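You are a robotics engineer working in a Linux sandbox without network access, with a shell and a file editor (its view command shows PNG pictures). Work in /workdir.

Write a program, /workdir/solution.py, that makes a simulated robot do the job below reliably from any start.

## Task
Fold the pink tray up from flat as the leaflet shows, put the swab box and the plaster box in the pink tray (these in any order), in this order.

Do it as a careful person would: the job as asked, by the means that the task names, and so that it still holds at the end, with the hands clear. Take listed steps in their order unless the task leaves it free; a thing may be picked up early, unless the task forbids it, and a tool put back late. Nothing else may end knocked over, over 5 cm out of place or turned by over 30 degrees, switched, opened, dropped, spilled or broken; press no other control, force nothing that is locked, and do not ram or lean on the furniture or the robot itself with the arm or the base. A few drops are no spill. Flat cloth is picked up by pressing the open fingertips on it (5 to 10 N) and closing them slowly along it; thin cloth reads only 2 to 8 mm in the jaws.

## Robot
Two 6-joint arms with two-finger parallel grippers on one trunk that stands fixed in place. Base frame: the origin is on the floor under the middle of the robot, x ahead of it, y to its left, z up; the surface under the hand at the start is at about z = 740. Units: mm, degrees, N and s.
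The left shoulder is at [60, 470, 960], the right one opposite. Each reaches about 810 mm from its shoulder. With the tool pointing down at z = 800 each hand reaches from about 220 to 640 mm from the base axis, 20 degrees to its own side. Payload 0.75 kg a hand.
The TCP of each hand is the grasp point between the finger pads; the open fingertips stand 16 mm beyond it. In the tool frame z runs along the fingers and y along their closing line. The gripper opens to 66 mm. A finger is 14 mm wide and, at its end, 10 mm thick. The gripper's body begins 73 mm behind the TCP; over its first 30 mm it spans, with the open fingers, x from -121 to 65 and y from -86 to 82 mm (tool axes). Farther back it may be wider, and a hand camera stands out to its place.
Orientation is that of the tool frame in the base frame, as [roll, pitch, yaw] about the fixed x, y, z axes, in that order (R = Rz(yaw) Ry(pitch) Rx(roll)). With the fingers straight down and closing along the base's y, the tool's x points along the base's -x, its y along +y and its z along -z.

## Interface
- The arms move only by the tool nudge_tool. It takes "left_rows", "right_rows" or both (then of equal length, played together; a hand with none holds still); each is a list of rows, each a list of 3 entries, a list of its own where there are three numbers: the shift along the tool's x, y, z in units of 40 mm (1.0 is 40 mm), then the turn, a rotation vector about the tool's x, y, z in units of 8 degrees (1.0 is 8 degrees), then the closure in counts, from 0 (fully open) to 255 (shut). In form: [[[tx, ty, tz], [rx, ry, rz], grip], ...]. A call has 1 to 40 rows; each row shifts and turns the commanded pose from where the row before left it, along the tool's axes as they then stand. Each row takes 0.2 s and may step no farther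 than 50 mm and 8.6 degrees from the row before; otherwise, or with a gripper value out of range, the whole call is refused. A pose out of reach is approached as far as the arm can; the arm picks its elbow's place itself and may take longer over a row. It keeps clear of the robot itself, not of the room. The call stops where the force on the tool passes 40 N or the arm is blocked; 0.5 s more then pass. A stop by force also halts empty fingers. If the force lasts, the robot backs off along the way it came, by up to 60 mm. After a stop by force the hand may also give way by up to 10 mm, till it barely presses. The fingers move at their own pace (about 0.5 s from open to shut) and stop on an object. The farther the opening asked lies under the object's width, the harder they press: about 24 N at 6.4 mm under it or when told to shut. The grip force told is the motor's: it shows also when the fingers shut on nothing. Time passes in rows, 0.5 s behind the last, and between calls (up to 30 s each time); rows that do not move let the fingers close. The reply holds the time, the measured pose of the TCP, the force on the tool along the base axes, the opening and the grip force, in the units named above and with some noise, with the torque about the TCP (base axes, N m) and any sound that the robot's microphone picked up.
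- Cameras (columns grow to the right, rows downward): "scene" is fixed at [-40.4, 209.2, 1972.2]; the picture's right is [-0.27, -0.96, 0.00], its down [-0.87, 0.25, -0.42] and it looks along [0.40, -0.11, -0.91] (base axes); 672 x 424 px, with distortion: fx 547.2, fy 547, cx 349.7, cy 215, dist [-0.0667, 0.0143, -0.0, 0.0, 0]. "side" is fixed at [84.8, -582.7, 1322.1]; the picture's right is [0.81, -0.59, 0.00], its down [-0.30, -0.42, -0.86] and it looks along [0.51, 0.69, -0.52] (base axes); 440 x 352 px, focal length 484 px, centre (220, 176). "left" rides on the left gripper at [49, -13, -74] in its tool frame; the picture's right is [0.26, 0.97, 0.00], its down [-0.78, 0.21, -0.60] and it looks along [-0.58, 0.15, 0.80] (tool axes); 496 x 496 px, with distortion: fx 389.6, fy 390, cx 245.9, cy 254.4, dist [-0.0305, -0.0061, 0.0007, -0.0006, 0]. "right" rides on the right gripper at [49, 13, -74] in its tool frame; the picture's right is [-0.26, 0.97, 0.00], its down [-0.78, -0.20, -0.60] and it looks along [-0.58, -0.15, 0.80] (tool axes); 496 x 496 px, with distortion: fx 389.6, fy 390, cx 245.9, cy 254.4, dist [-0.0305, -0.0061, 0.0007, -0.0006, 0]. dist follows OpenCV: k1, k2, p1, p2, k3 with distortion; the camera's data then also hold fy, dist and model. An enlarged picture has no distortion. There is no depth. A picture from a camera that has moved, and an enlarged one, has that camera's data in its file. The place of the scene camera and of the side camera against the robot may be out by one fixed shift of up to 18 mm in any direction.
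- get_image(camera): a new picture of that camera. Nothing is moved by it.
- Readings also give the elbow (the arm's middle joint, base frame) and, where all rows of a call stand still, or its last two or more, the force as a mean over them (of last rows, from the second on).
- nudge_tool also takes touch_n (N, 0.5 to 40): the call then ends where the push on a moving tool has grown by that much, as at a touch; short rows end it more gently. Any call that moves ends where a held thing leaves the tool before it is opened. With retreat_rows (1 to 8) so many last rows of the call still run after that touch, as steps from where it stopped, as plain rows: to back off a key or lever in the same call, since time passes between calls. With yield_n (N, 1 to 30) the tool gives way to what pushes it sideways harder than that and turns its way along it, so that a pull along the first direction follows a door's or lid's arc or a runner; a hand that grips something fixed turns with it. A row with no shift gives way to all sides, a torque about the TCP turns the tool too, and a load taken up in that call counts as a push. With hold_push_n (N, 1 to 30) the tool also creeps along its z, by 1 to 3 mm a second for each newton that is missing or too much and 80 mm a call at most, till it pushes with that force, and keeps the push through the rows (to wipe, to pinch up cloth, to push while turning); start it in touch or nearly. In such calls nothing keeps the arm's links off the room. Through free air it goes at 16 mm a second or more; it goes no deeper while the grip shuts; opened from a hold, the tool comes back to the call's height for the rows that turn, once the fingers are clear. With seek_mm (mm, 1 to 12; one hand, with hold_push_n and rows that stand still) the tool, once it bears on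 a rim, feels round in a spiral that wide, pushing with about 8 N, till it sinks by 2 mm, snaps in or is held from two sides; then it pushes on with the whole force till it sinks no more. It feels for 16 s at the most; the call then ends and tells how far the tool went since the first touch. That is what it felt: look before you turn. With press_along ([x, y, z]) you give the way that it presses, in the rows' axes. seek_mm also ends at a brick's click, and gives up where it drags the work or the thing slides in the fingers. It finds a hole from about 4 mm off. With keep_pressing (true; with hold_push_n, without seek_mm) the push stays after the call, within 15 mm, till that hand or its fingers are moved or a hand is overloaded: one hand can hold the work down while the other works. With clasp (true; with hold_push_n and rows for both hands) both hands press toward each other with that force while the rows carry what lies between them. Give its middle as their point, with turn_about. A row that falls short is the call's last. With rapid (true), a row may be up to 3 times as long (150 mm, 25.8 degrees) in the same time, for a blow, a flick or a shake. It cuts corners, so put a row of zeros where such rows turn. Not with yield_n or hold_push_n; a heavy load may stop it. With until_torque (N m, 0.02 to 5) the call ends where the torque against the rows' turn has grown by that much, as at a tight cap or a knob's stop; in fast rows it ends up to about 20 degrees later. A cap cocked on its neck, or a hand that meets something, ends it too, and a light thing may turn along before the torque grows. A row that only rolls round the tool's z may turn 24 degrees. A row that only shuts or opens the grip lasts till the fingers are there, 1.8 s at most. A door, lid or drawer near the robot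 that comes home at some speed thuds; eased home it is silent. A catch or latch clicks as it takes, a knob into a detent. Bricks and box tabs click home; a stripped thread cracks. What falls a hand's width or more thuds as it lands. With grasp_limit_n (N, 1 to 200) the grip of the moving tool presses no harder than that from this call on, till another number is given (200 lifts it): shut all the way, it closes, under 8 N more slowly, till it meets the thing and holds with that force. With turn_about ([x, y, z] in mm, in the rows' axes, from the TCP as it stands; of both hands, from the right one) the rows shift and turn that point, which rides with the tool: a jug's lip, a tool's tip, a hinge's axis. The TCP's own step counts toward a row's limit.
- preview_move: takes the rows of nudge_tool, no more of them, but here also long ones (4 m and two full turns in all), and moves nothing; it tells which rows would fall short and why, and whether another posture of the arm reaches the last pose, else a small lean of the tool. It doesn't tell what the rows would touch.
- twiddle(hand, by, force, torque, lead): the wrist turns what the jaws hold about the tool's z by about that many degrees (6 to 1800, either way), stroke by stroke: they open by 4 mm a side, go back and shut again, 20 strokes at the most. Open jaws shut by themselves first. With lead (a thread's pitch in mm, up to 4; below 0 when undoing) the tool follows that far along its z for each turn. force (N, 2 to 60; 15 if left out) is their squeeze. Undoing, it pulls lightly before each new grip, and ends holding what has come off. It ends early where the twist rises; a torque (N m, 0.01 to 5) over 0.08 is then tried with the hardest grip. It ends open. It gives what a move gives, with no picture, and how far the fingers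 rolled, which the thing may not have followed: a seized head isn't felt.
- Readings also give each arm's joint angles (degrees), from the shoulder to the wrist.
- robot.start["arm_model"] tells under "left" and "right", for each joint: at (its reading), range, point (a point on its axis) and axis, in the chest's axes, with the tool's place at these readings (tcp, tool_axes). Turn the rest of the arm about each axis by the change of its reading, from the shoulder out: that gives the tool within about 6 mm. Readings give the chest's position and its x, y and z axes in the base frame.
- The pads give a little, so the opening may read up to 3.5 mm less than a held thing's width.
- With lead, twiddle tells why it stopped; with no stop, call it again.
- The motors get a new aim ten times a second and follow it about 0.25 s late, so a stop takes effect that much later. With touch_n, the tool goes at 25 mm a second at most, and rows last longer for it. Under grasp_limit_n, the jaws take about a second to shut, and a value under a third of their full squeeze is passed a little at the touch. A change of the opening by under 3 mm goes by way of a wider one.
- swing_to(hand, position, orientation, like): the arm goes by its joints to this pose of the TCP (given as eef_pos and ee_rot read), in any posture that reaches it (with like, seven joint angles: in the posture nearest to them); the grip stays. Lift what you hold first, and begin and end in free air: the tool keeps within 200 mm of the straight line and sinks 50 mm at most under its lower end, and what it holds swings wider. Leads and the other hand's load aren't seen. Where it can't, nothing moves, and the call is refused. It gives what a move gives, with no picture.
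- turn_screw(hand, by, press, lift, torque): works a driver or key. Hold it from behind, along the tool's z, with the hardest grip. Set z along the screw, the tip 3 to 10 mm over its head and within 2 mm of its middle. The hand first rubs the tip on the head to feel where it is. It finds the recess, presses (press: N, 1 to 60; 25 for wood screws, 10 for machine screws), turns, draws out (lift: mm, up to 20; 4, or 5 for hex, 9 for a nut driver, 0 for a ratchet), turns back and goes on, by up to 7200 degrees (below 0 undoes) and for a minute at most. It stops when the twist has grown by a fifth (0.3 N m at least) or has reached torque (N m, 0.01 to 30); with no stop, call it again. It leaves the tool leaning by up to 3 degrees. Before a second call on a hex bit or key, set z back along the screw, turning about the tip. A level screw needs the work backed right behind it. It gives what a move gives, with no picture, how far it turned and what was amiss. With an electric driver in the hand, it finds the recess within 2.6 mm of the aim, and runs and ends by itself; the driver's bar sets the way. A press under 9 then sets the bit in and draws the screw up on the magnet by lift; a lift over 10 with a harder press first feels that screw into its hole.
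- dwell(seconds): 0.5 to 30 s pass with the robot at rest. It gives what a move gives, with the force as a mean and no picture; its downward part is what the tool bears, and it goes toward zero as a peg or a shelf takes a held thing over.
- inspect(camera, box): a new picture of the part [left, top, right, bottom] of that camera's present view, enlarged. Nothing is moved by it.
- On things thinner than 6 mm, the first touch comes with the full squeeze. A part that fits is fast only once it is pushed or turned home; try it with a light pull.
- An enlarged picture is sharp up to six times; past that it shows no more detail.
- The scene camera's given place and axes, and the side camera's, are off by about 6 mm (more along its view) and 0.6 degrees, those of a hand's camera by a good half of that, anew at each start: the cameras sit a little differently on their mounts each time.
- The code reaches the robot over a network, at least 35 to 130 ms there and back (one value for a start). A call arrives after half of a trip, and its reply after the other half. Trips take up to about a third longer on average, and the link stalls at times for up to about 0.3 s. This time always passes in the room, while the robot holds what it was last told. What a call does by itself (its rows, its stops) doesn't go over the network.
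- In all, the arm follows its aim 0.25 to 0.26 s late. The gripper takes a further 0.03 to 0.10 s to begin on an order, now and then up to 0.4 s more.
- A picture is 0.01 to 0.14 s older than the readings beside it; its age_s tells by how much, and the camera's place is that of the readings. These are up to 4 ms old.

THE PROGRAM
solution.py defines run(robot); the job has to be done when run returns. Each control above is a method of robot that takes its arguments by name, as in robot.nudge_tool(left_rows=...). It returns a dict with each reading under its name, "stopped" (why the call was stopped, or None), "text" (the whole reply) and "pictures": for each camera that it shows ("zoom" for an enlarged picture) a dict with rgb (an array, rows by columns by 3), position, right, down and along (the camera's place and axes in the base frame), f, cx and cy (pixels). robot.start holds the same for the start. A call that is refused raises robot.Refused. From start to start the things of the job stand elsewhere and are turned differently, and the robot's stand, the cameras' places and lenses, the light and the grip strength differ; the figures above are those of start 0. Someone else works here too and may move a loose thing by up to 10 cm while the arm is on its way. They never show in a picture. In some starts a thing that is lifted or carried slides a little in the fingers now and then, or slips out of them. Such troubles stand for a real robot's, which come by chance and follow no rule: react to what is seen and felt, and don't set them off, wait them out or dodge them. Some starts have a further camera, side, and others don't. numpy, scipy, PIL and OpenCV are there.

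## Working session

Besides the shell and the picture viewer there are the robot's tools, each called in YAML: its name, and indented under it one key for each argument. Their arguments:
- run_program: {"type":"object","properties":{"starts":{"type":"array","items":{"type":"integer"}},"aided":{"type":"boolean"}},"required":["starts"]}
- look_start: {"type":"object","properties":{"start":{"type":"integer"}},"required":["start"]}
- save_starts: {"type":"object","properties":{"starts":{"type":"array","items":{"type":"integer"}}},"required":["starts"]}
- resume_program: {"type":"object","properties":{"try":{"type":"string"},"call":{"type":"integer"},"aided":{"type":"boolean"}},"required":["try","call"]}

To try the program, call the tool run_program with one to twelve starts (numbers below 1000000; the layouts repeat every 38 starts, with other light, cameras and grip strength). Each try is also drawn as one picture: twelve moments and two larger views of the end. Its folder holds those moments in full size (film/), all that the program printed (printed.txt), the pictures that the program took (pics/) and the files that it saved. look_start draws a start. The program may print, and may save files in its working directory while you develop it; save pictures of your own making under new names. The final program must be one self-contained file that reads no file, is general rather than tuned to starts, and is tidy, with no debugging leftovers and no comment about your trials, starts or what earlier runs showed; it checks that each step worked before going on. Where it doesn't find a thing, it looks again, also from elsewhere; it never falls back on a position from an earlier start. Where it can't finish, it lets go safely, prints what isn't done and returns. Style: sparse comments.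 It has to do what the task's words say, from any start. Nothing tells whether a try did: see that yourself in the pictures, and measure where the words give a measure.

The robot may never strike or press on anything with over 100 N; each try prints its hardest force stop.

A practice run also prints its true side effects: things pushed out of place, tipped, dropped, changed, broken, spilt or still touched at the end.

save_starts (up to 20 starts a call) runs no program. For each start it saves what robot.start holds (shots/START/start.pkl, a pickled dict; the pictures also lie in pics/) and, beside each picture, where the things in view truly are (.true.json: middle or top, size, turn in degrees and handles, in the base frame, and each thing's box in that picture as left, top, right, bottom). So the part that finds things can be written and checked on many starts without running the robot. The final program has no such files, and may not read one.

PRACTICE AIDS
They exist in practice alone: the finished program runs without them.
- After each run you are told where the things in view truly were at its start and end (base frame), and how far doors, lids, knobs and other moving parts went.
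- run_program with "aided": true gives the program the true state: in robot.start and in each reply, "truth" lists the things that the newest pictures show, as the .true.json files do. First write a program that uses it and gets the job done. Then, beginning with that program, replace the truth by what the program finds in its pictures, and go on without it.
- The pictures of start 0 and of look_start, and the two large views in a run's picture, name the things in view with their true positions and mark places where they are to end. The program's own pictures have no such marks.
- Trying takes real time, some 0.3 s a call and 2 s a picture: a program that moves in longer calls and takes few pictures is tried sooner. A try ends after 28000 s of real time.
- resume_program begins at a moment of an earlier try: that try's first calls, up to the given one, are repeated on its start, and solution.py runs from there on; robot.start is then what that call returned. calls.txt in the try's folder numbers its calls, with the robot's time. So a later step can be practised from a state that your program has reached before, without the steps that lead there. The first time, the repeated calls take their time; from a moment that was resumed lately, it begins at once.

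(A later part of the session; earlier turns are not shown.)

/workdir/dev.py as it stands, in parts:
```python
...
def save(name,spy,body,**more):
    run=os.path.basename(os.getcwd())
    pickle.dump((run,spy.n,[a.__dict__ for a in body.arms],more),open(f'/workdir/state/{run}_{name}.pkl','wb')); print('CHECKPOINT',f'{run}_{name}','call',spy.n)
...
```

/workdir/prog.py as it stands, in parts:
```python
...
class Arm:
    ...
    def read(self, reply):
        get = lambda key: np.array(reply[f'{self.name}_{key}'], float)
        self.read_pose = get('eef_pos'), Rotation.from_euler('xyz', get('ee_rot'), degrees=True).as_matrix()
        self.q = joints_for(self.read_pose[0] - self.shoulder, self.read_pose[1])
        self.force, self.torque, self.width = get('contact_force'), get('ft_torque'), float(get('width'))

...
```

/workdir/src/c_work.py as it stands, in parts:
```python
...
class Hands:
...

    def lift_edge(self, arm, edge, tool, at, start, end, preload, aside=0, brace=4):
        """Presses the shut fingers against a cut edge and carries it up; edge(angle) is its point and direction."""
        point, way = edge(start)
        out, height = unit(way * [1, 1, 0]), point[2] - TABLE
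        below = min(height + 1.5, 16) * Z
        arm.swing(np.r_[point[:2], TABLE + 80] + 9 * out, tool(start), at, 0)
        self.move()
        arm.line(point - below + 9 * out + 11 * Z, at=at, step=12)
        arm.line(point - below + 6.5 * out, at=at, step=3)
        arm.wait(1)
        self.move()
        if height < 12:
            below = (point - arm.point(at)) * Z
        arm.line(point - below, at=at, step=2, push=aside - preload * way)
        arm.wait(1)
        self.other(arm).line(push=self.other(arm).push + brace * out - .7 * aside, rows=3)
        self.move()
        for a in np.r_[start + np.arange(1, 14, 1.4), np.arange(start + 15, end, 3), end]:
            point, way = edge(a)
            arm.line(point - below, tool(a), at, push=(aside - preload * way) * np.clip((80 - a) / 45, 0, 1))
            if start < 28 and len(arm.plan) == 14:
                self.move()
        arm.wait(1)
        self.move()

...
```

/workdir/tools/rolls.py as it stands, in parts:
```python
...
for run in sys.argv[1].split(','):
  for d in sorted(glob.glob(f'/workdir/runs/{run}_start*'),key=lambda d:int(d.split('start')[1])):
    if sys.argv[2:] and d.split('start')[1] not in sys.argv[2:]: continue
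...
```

View /workdir/runs/062_start7/film.png

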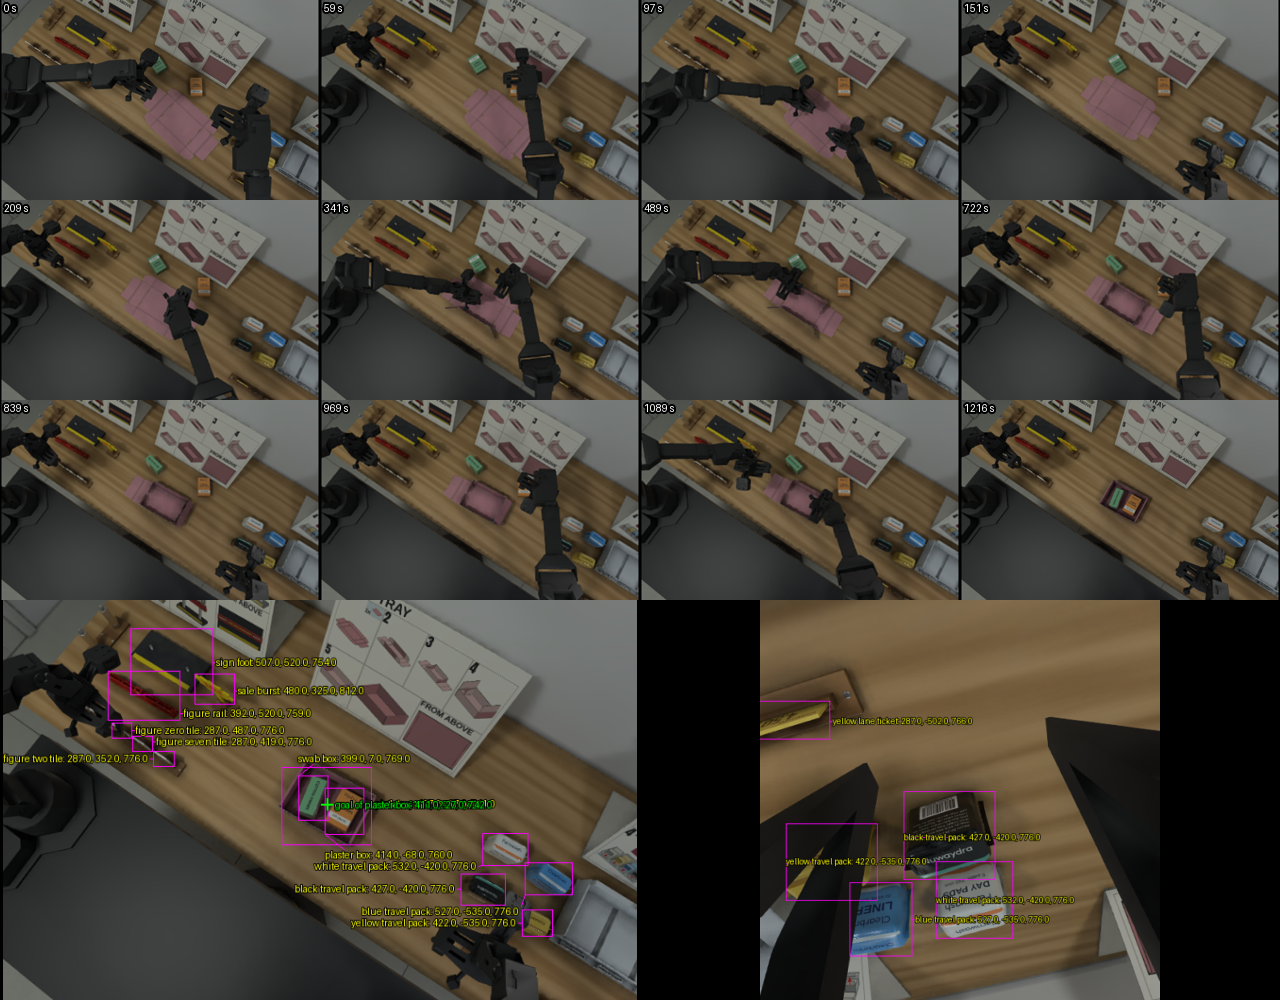

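```bash
cd /workdir && tail -14 runs/062_start7/log.txt | cut -c1-220; grep -E '^(40[3-9]|41[0-9]|42[0-2]) ' runs/062_start7/calls.log | sed -E 's/\| \[[^]]*\] \[[^]]*\]//' | cut -c1-200; grep -E '^(26[6-9]|27[0-6]) ' runs/062_start7/calls.log | cut -c1-170; grep -E 'TEXT (271|154)' runs/062_start7/log.txt | cut -c1-150;  grep -E '^(271|270)[ :]' runs/062_start7/calls.txt | cut -c1-400
```

```text
381-405 t1130 roll_flap left  LOW^91 LWT^101 LIW^108
    see [410 -41 -86] d[2.8 -13.7 -0.2] true[86 86 90 90 90 90 89 88 92 89 88 92] 2:-5 m0.98 
    see [410 -41 -86] d[2.8 -14.1 -0.3] true[86 86 90 90 90 90 89 88 92 89 88 92]  m0.98 
    boxes [542 99 -27 54 86 36] m0.56 d[6 3 -25] z767 t90 [571 -163 -58 54 86 36] m0.97 d[-0 -2 1] z758 t0
    hover d[-6.7 -8.6 4.6] m0.49
413-422 t1174 pack swab box left 1 0 -38  
    see [410 -41 -86] d[2.8 -14.1 -0.3] true[86 86 90 90 90 90 89 88 92 89 88 92]  m0.90 
    boxes [406 -3 -67 54 86 36] m0.54 d[5 4 3] z769 t90 [570 -163 -58 54 86 36] m0.98 d[-0 -2 1] z758 t0
    hover d[-1.7 0.6 0.3] m0.99
427-436 t1208 pack plaster box right -1 5 43  
    see [410 -41 -86] d[2.8 -14.1 -0.3] true[86 86 90 90 90 90 89 88 92 89 88 92]  m0.79 
    boxes [409 -10 -75 54 86 36] m0.68 d[7 -3 38] z769 t90 [421 -83 -86 54 86 36] m0.98 d[4 -1 -0] z760 t0
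The tray is folded and holds both boxes.
END calls 441 t1212 real 1677 cpu 96 clicks 4
403 pinch_flap:1057 l[-91 3 6] e[1 1 -0] F[2 1 -0] w10 
404 pinch_flap:1060 l[-85 2 15] e[-1 -1 1] F[5 3 -2] w66 
405 pinch_flap:1062 l[-86 1 81] e[-2 -2 -4] F[1 1 3] w66 
406 from_hand:617 l[-169 107 147] e[-1 0 -2] F[4 4 0] w66 r[348 -153 173] e[-2 -1 3] F[1 -3 1] w0 
408 park:595 l[-446 -95 173] e[2 -2 3] F[-2 -4 0] w66 
414 from_hand:617 l[-131 142 95] e[0 2 -0] F[-1 -2 -1] w66  [533 110 767 178 90] [568 -147 758 121 0]
416 pack:1117 l[-126 134 47] e[-3 0 -3] F[-0 -0 -0] w66  [533 110 767 178 90] [568 -147 758 121 0]
417 lower:1108 l[-125 131 10] e[-2 -2 -9] F[-7 -8 2] w66  [533 110 767 178 90] [568 -147 758 121 0]
418 pack:1121 l[-124 131 12] e[-1 -2 -6] F[-6 -7 3] w36  [533 110 770 151 90] [568 -147 758 121 0]
419 pack:1126 l[-124 132 90] e[-1 -1 -1] F[1 1 2] w36  [533 109 846 144 90] [568 -147 758 121 0]
420 pack:1129 l[-40 -1 92] e[-2 -1 -0] F[-1 -1 1] w36  [397 8 849 63 91] [568 -147 758 121 0]
421 lower:1108 l[-37 0 20] e[1 0 -1] F[1 -1 -1] w36  [399 6 776 40 90] [568 -147 758 121 0]
422 pack:1141 l[-39 -0 78] e[-1 -0 -2] F[1 1 2] w44  [399 7 769 110 90] [568 -147 758 121 0]
266 roll_along:992 r[106 1 62] e[3 -0 -1] F[-4 2 -1] w66 | [403 -34 -89] [87 88 88 91 91 91 0 0 0 90 56 14]
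267 roll_along:992 r[98 2 48] e[3 0 -1] F[-4 3 -2] w60 | [403 -34 -89] [87 88 88 91 91 91 0 0 0 91 83 14]
268 roll_along:992 r[87 2 38] e[-0 0 -1] F[-3 2 -2] w40 | [403 -34 -89] [87 88 88 91 91 91 0 0 0 90 102 14]
269 roll_along:992 r[83 2 32] e[-1 1 1] F[-3 2 -3] w28 | [403 -34 -89] [87 88 88 90 91 90 0 0 0 90 104 27]
270 roll_along:992 r[83 2 19] e[0 0 -1] F[-2 3 -2] w25 | [403 -34 -89] [87 88 88 90 91 90 0 0 0 90 104 45]
272 move:294 l[-39 2 5] e[-0 2 1] F[-6 -6 -14] w0 | [402 -34 -88] [87 88 88 90 91 90 0 0 0 90 103 50]
272 roll_along:992 r[84 3 16] e[0 -0 -0] F[2 -1 -0] w23 | [402 -34 -88] [87 88 88 90 91 90 0 0 0 90 103 50]
273 let_go:794 r[87 1 85] e[3 -2 -5] F[0 0 1] w66 | [402 -34 -88] [87 88 88 89 91 89 0 0 0 52 59 25]
274 let_go:794 l[-42 0 82] e[-3 -2 -8] F[0 0 1] w0 | [400 -32 -88] [87 88 88 89 91 89 0 0 0 51 59 25]
275 park:595 l[-446 -114 171] e[1 -2 1] F[-1 -4 0] w0 r[351 -123 174] e[-2 -1 4] F[1 -2 0] w66 | [400 -32 -88] [87 88 88 89 91 89 0 0 0 51 59 25]
276 from_hand:617 r[170 106 145] e[1 -1 -4] F[-3 5 1] w66 | [400 -32 -88] [87 88 88 89 91 89 0 0 0 51 59 25]
  TEXT 154 stopped in row 9 (left hand): the force on the tool passed its limit at 40 N (the readings are from after the stop); the commanded pose is 
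  TEXT 271 stopped in row 4 (right hand): the force on the tool passed its limit at 40 N (the readings are from after the stop); the commanded pose is
270 762.3 s nudge_tool
271 763.5 s nudge_tool
```

```bash
cd /workdir && grep -nE -B3 'boxes' runs/062_start7/log.txt | cut -c1-170 | grep -vE 'TEXT|^--' | sed -n 1,60p | grep -E 'boxes|t[0-9]+ ' | cut -c1-150; ls runs/062_start7/pics | grep zoom.png | tr '\n' ' '
```

```text
6:    boxes [550 86 -26 54 86 36] m0.92 d[2 -1 -2] z758 t0 [551 -132 -57 54 86 36] m0.89 d[0 -2 -0] z758 t0
9-23-38 t74 slide_box plaster box right  [571 -162 -57 54 86 36] 0  
11:    boxes [550 87 -24 54 86 36] m0.94 d[1 0 -0] z758 t0 [570 -163 -59 54 86 36] m0.97 d[0 -2 0] z758 t0
12-43-71 t119 drag [385 -37 -90]  
15:    boxes [550 87 -24 54 86 36] m0.94 d[1 0 -0] z758 t0 [571 -163 -59 54 86 36] m0.97 d[-0 -2 0] z758 t0
16-77-87 t145 drag [385 -37 -90]  
18:    boxes [550 87 -24 54 86 36] m0.94 d[1 0 -0] z758 t0 [571 -163 -59 54 86 36] m0.99 d[-0 -2 0] z758 t0
51-258-275 t779 roll_flap right FAILED ROW^91 RWT^104 RIW^50
53:    boxes [542 99 -27 54 86 36] m0.56 d[6 3 -25] z767 t90 [570 -163 -58 54 86 36] m0.96 d[-0 -2 1] z758 t0
57-282-298 t839 roll_flap right FAILED RFE^120 RBE^121 ROW^63 RWT^134 RIW^27
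59:    boxes [541 98 -27 54 86 36] m0.56 d[5 2 -25] z767 t90 [570 -163 -59 54 86 36] m0.97 d[-0 -3 0] z758 t0
63-305-321 t899 roll_flap right FAILED RFE^109 RBE^109 ROW^68 RWT^134 RIW^3
65:    boxes [542 99 -27 54 86 36] m0.56 d[5 2 -25] z767 t90 [570 -163 -58 54 86 36] m0.97 d[-1 -3 1] z758 t0
69-328-345 t962 roll_flap right FAILED RFE^122 RBE^122 ROW^93 RWT^95 RIW^22
71:    boxes [542 99 -27 54 86 36] m0.56 d[5 2 -25] z767 t90 [570 -163 -59 54 86 36] m0.97 d[-1 -3 0] z758 t0
80-381-405 t1130 roll_flap left  LOW^91 LWT^101 LIW^108
83:    boxes [542 99 -27 54 86 36] m0.56 d[6 3 -25] z767 t90 [571 -163 -58 54 86 36] m0.97 d[-0 -2 1] z758 t0
85-413-422 t1174 pack swab box left 1 0 -38  
87:    boxes [406 -3 -67 54 86 36] m0.54 d[5 4 3] z769 t90 [570 -163 -58 54 86 36] m0.98 d[-0 -2 1] z758 t0
89-427-436 t1208 pack plaster box right -1 5 43  
91:    boxes [409 -10 -75 54 86 36] m0.68 d[7 -3 38] z769 t90 [421 -83 -86 54 86 36] m0.98 d[4 -1 -0] z760 t0
92:The tray is folded and holds both boxes.
003_zoom.png 004_zoom.png 015_zoom.png 025_zoom.png 027_zoom.png 028_zoom.png 049_zoom.png 051_zoom.png 052_zoom.png 088_zoom.png 089_zoom.png 091_zoom.png 092_zoom.png 107_zoom.png 109_zoom.png 110_zoom.png 130_zoom.png 150_zoom.png 165_zoom.png 178_zoom.png 194_zoom.png 208_zoom.png 222_zoom.png 233_zoom.png 245_zoom.png 256_zoom.png 267_zoom.png 275_zoom.png 289_zoom.png 302_zoom.png 324_zoom.png 326_zoom.png 327_zoom.png 348_zoom.png 350_zoom.png 351_zoom.png 372_zoom.png 374_zoom.png 375_zoom.png 397_zoom.png 399_zoom.png 400_zoom.png 418_zoom.png 430_zoom.png 459_zoom.png 460_zoom.png 462_zoom.png 463_zoom.png 474_zoom.png 476_zoom.png 477_zoom.png 488_zoom.png 490_zoom.png 491_zoom.png 
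```

```bash
cd /workdir && python3 - <<'E'
from PIL import Image, ImageDraw
ns='130 150 165 178 194 208 222 233 245 256 267 275 289 302 324'.split()
W,H=336,212
M=Image.new('RGB',(4*W,4*H))
for i,n in enumerate(ns):
    im=Image.open(f'runs/062_start7/pics/{n}_zoom.png').convert('RGB').resize((W,H)); ImageDraw.Draw(im).text((4,H-14),n,fill=(255,255,0)); M.paste(im,(i%4*W,i//4*H))
M.save('view/m.png')
E
sed -n 19,50p runs/062_start7/log.txt | grep -E '^[0-9]' | cut -c1-90
```

```text
126-134 t258 lift_wall right -1 12  FW^64
138-145 t298 fold_wall right -1  FW^163 LFE^0 RFE^0
149-159 t341 lift_wall right 1 4  BW^15
163-171 t379 lift_wall right 1 6  BW^68
175-182 t422 fold_wall right 1  BW^162 LBE^1 RBE^0
187-195 t472 fold_ear right 1 170  BW^94 RBE^172
197-205 t514 fold_ear right -1 170  RFE^171
207-215 t557 fold_ear left 1 170  BW^90 LBE^172
217-225 t598 fold_ear left -1 170  LFE^164
227-232 t632 straighten right  FW^92 BW^92
234-242 t670 lift_flap right 9  RWT^23 RIW^16
246-254 t715 lift_flap right 7  ROW^25 RWT^36 RIW^16
```

View /workdir/view/m.png

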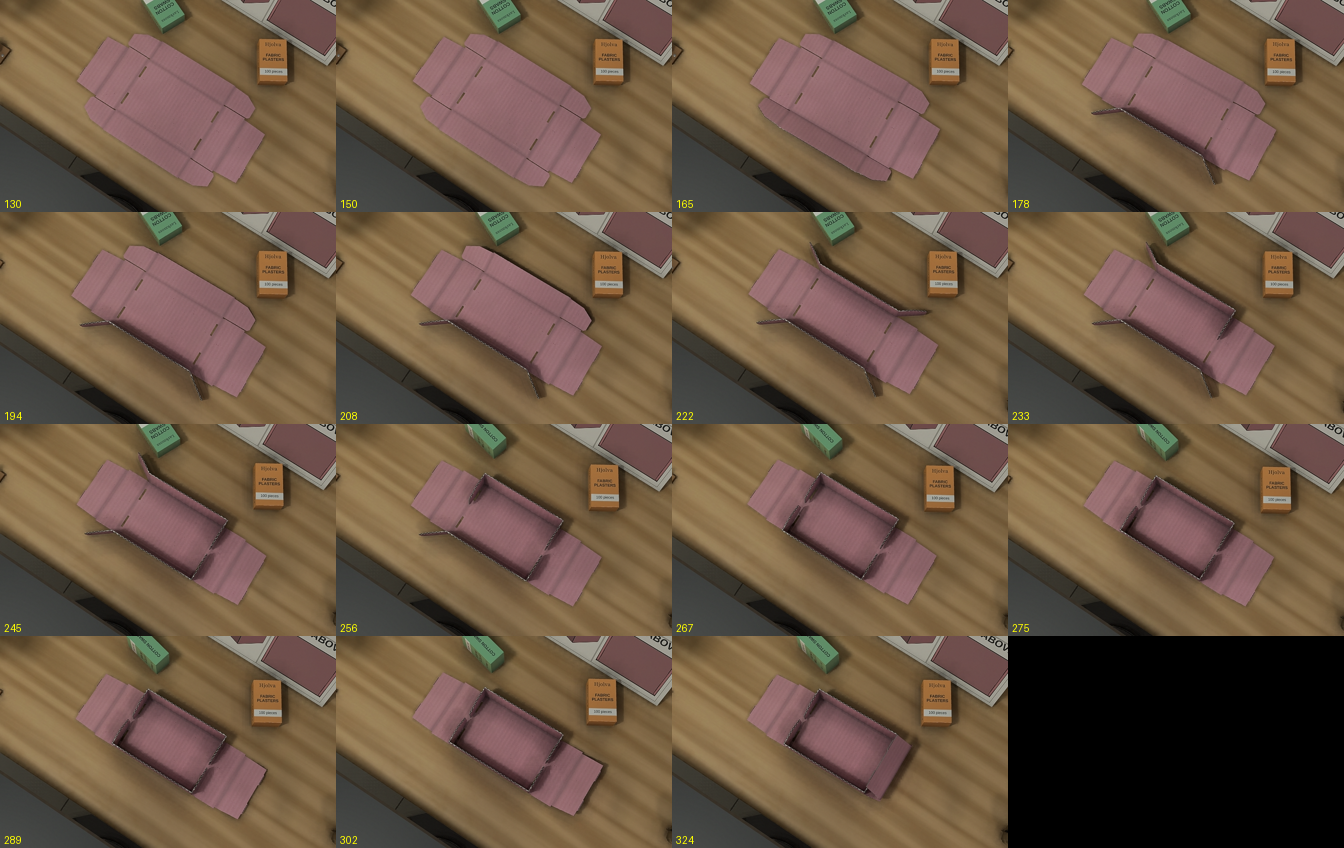

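```bash
cd /workdir && cat > tools/lifts.py <<'E'
"""lifts.py RUN[,RUN] kind end: per lift the landing, the preload and the first lift call"""
import sys,glob,re
kind=sys.argv[2]; end=sys.argv[3] if sys.argv[3:] else None
for run in sys.argv[1].split(','):
  for d in sorted(glob.glob(f'/workdir/runs/{run}_start*'),key=lambda d:int(d.split('start')[1])):
    C=[l for l in open(d+'/calls.log')]
    L=open(d+'/log.txt').read()
    for m in re.finditer(rf'^(\d+)-(\d+) t\d+ {kind} (\w)\w+ (.*)',L,re.M):
        a=m[4].split()
        if end and a[0]!=end: continue
        rows=[l for l in C if int(m[1])<int(l.split()[0])<=int(m[2]) and 'lift_edge' in l]
        jolt=any(int(m[1])<int(k)<=int(m[2]) for k in re.findall(r'TEXT (\d+) stopped',L))
        out=[]
        for l in rows[1:4]:
            g=re.search(rf' {m[3]}\[(.*?)\] e\[(.*?)\] F\[(.*?)\]',l); t=l.split('|')[1]
            out.append(f"[{g[1]}]e[{g[2]}]F[{g[3]}]")
        P=[list(map(float,re.search(r'\| \[(.*?)\]',l)[1].split())) for l in rows]
        print(d.split('/')[-1].replace('_start','/'),m[3],' '.join(a).replace('FAILED','X').ljust(11),'J' if jolt else ' ',*out,f'x{P[0][0]:.0f} y{P[0][1]:.0f} dx{P[min(2,len(P)-1)][0]-P[0][0]:.0f},{P[-1][0]-P[0][0]:.0f}')
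E
python3 tools/lifts.py 060,062 lift_wall 1
```

```text
060/1 r 1 4 BW^67     [11 127 3]e[-1 2 2]F[-3 -1 -14] [10 121 4]e[-3 3 1]F[2 -9 -2] [11 114 17]e[-2 1 -5]F[6 -15 2] x397 y-34 dx1,-1
060/2 r 1 4 BW^60     [12 127 5]e[-1 3 4]F[-5 3 -17] [10 121 5]e[-2 3 1]F[1 -8 -3] [11 114 20]e[-2 0 -4]F[7 -14 1] x390 y-33 dx0,0
060/6 r 1 4 FW^66     [12 128 4]e[-1 3 3]F[-2 -1 -15] [10 119 4]e[-2 2 0]F[2 -9 -3] [12 115 18]e[-0 1 -5]F[6 -15 2] x395 y-35 dx0,-1
060/7 r 1 4 BW^67     [11 124 4]e[-2 -0 3]F[-1 -0 -7] [10 118 5]e[-3 1 0]F[4 -11 -2] [11 114 17]e[-1 -0 -6]F[7 -14 2] x391 y-27 dx1,0
060/9 r 1 4 BW^69     [12 125 4]e[-1 1 3]F[-5 2 -15] [9 119 4]e[-3 1 -0]F[-0 -6 -2] [11 114 18]e[-2 0 -6]F[5 -14 2] x382 y-90 dx0,-1
060/10 l 1 4         J [-13 127 4]e[-0 2 3]F[5 3 -16] [-11 120 4]e[1 2 0]F[-1 -8 -2] [-10 105 11]e[2 -9 -12]F[-3 -4 2] x391 y91 dx0,-2
060/10 l 1 6 BW^62     [-12 128 4]e[0 4 3]F[2 0 -9] [-10 119 4]e[2 1 -0]F[0 -8 -2] [-11 113 21]e[2 -1 -2]F[-5 -13 2] x390 y90 dx0,-1
060/28 r 1 4 BW^68   J [10 126 5]e[-3 1 4]F[-6 4 -10] [10 119 5]e[-2 1 -0]F[1 -7 -0] [12 112 18]e[0 -2 -7]F[7 -14 3] x383 y-27 dx0,-4
060/29 l 1 4           [-10 127 5]e[2 3 4]F[1 -2 -13] [-8 119 5]e[4 1 0]F[-3 -11 -3] [-9 101 8]e[3 -13 -16]F[-4 -7 3] x395 y46 dx1,1
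060/29 l 1 6 BW^64     [-12 127 3]e[0 3 1]F[2 -1 -13] [-11 120 3]e[1 2 0]F[-1 -12 -3] [-11 113 14]e[1 -1 -7]F[-7 -17 3] x397 y46 dx1,-1
062/2 r 1 4           [9 128 9]e[-3 4 7]F[-1 0 -14] [6 116 7]e[-7 -2 -1]F[1 -7 0] [8 101 14]e[-4 -13 -14]F[4 -6 3] x393 y-32 dx0,0
062/2 r 1 6           [9 130 9]e[-3 6 8]F[-3 0 -14] [3 113 7]e[-9 -5 -2]F[4 -9 -2] [7 100 11]e[-5 -14 -17]F[4 -5 2] x396 y-33 dx0,0
062/2 r 1 3           [9 131 9]e[-3 7 8]F[-2 -0 -13] [5 116 8]e[-7 -2 -0]F[4 -5 -2] [9 105 15]e[-3 -9 -12]F[4 -6 3] x399 y-33 dx0,0
062/2 r 1 8         J [13 125 5]e[1 1 4]F[-5 4 -16] [10 119 5]e[-2 1 0]F[2 -12 -3] [6 95 7]e[-6 -18 -17]F[3 -6 2] x401 y-35 dx0,-5
062/2 r 1 5 BW^56     [11 128 5]e[-1 3 4]F[-4 1 -13] [9 120 5]e[-3 2 1]F[2 -9 -2] [12 112 18]e[-0 -2 -6]F[8 -15 1] x397 y-34 dx0,-3
062/7 r 1 4 BW^15   J [11 125 4]e[-2 0 3]F[-5 2 -14] [9 119 5]e[-3 1 0]F[3 -8 0] [11 111 18]e[-2 -3 -6]F[6 -12 2] x389 y-28 dx0,-4
062/7 r 1 6 BW^68     [12 127 5]e[-1 3 4]F[-3 1 -12] [8 117 5]e[-4 -1 -0]F[3 -7 -2] [8 111 19]e[-4 -2 -4]F[9 -14 2] x385 y-27 dx0,0
062/8 r 1 4 BW^64   J [11 127 5]e[-1 2 4]F[-5 2 -18] [9 121 5]e[-3 3 0]F[2 -10 -3] [12 111 18]e[-1 -3 -6]F[8 -14 3] x392 y-31 dx0,-5
062/10 l 1 4 BW^69     [-14 127 3]e[-2 3 2]F[4 3 -11] [-13 121 3]e[-1 3 0]F[0 -9 -4] [-13 114 16]e[-0 0 -6]F[-6 -14 3] x394 y93 dx0,0
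062/12 l 1 4 BW^67     [-11 125 3]e[1 1 2]F[6 2 -16] [-10 119 4]e[3 1 0]F[-1 -9 -2] [-10 113 17]e[3 -1 -6]F[-7 -13 3] x382 y44 dx0,-1
062/15 r 1 4         J [11 124 3]e[-2 -0 2]F[-4 1 -15] [10 119 3]e[-3 1 0]F[4 -12 -0] [5 105 14]e[-7 -9 -8]F[4 -5 2] x394 y-50 dx1,-3
062/15 r 1 6 BW^60     [9 128 3]e[-3 3 2]F[-2 1 -13] [8 119 3]e[-5 1 0]F[0 -8 -2] [9 113 19]e[-3 -1 -3]F[7 -14 1] x392 y-48 dx0,-1
062/28 r 1 4 BW^68     [13 127 5]e[0 3 4]F[-4 1 -17] [11 121 5]e[-2 3 -0]F[2 -10 -3] [12 116 19]e[-0 2 -6]F[7 -14 1] x383 y-31 dx2,0
062/29 l 1 4 BW^69     [-11 125 2]e[2 1 1]F[2 0 -8] [-10 120 2]e[3 2 0]F[-1 -9 -2] [-9 113 16]e[3 -1 -6]F[-8 -15 2] x389 y47 dx1,1
```

```bash
cd /workdir && ls && wc -l src/*.py
```

```text
__pycache__
cal.py
core.py
dev.py
full_aided.py
job.py
lib0.py
mot.py
pics
prog.py
runs
see.py
shots
solution.py
spy.py
src
start0
state
tools
view
vis0.py
  303 src/a_core.py
  445 src/b_see.py
  666 src/c_work.py
 1414 total
```

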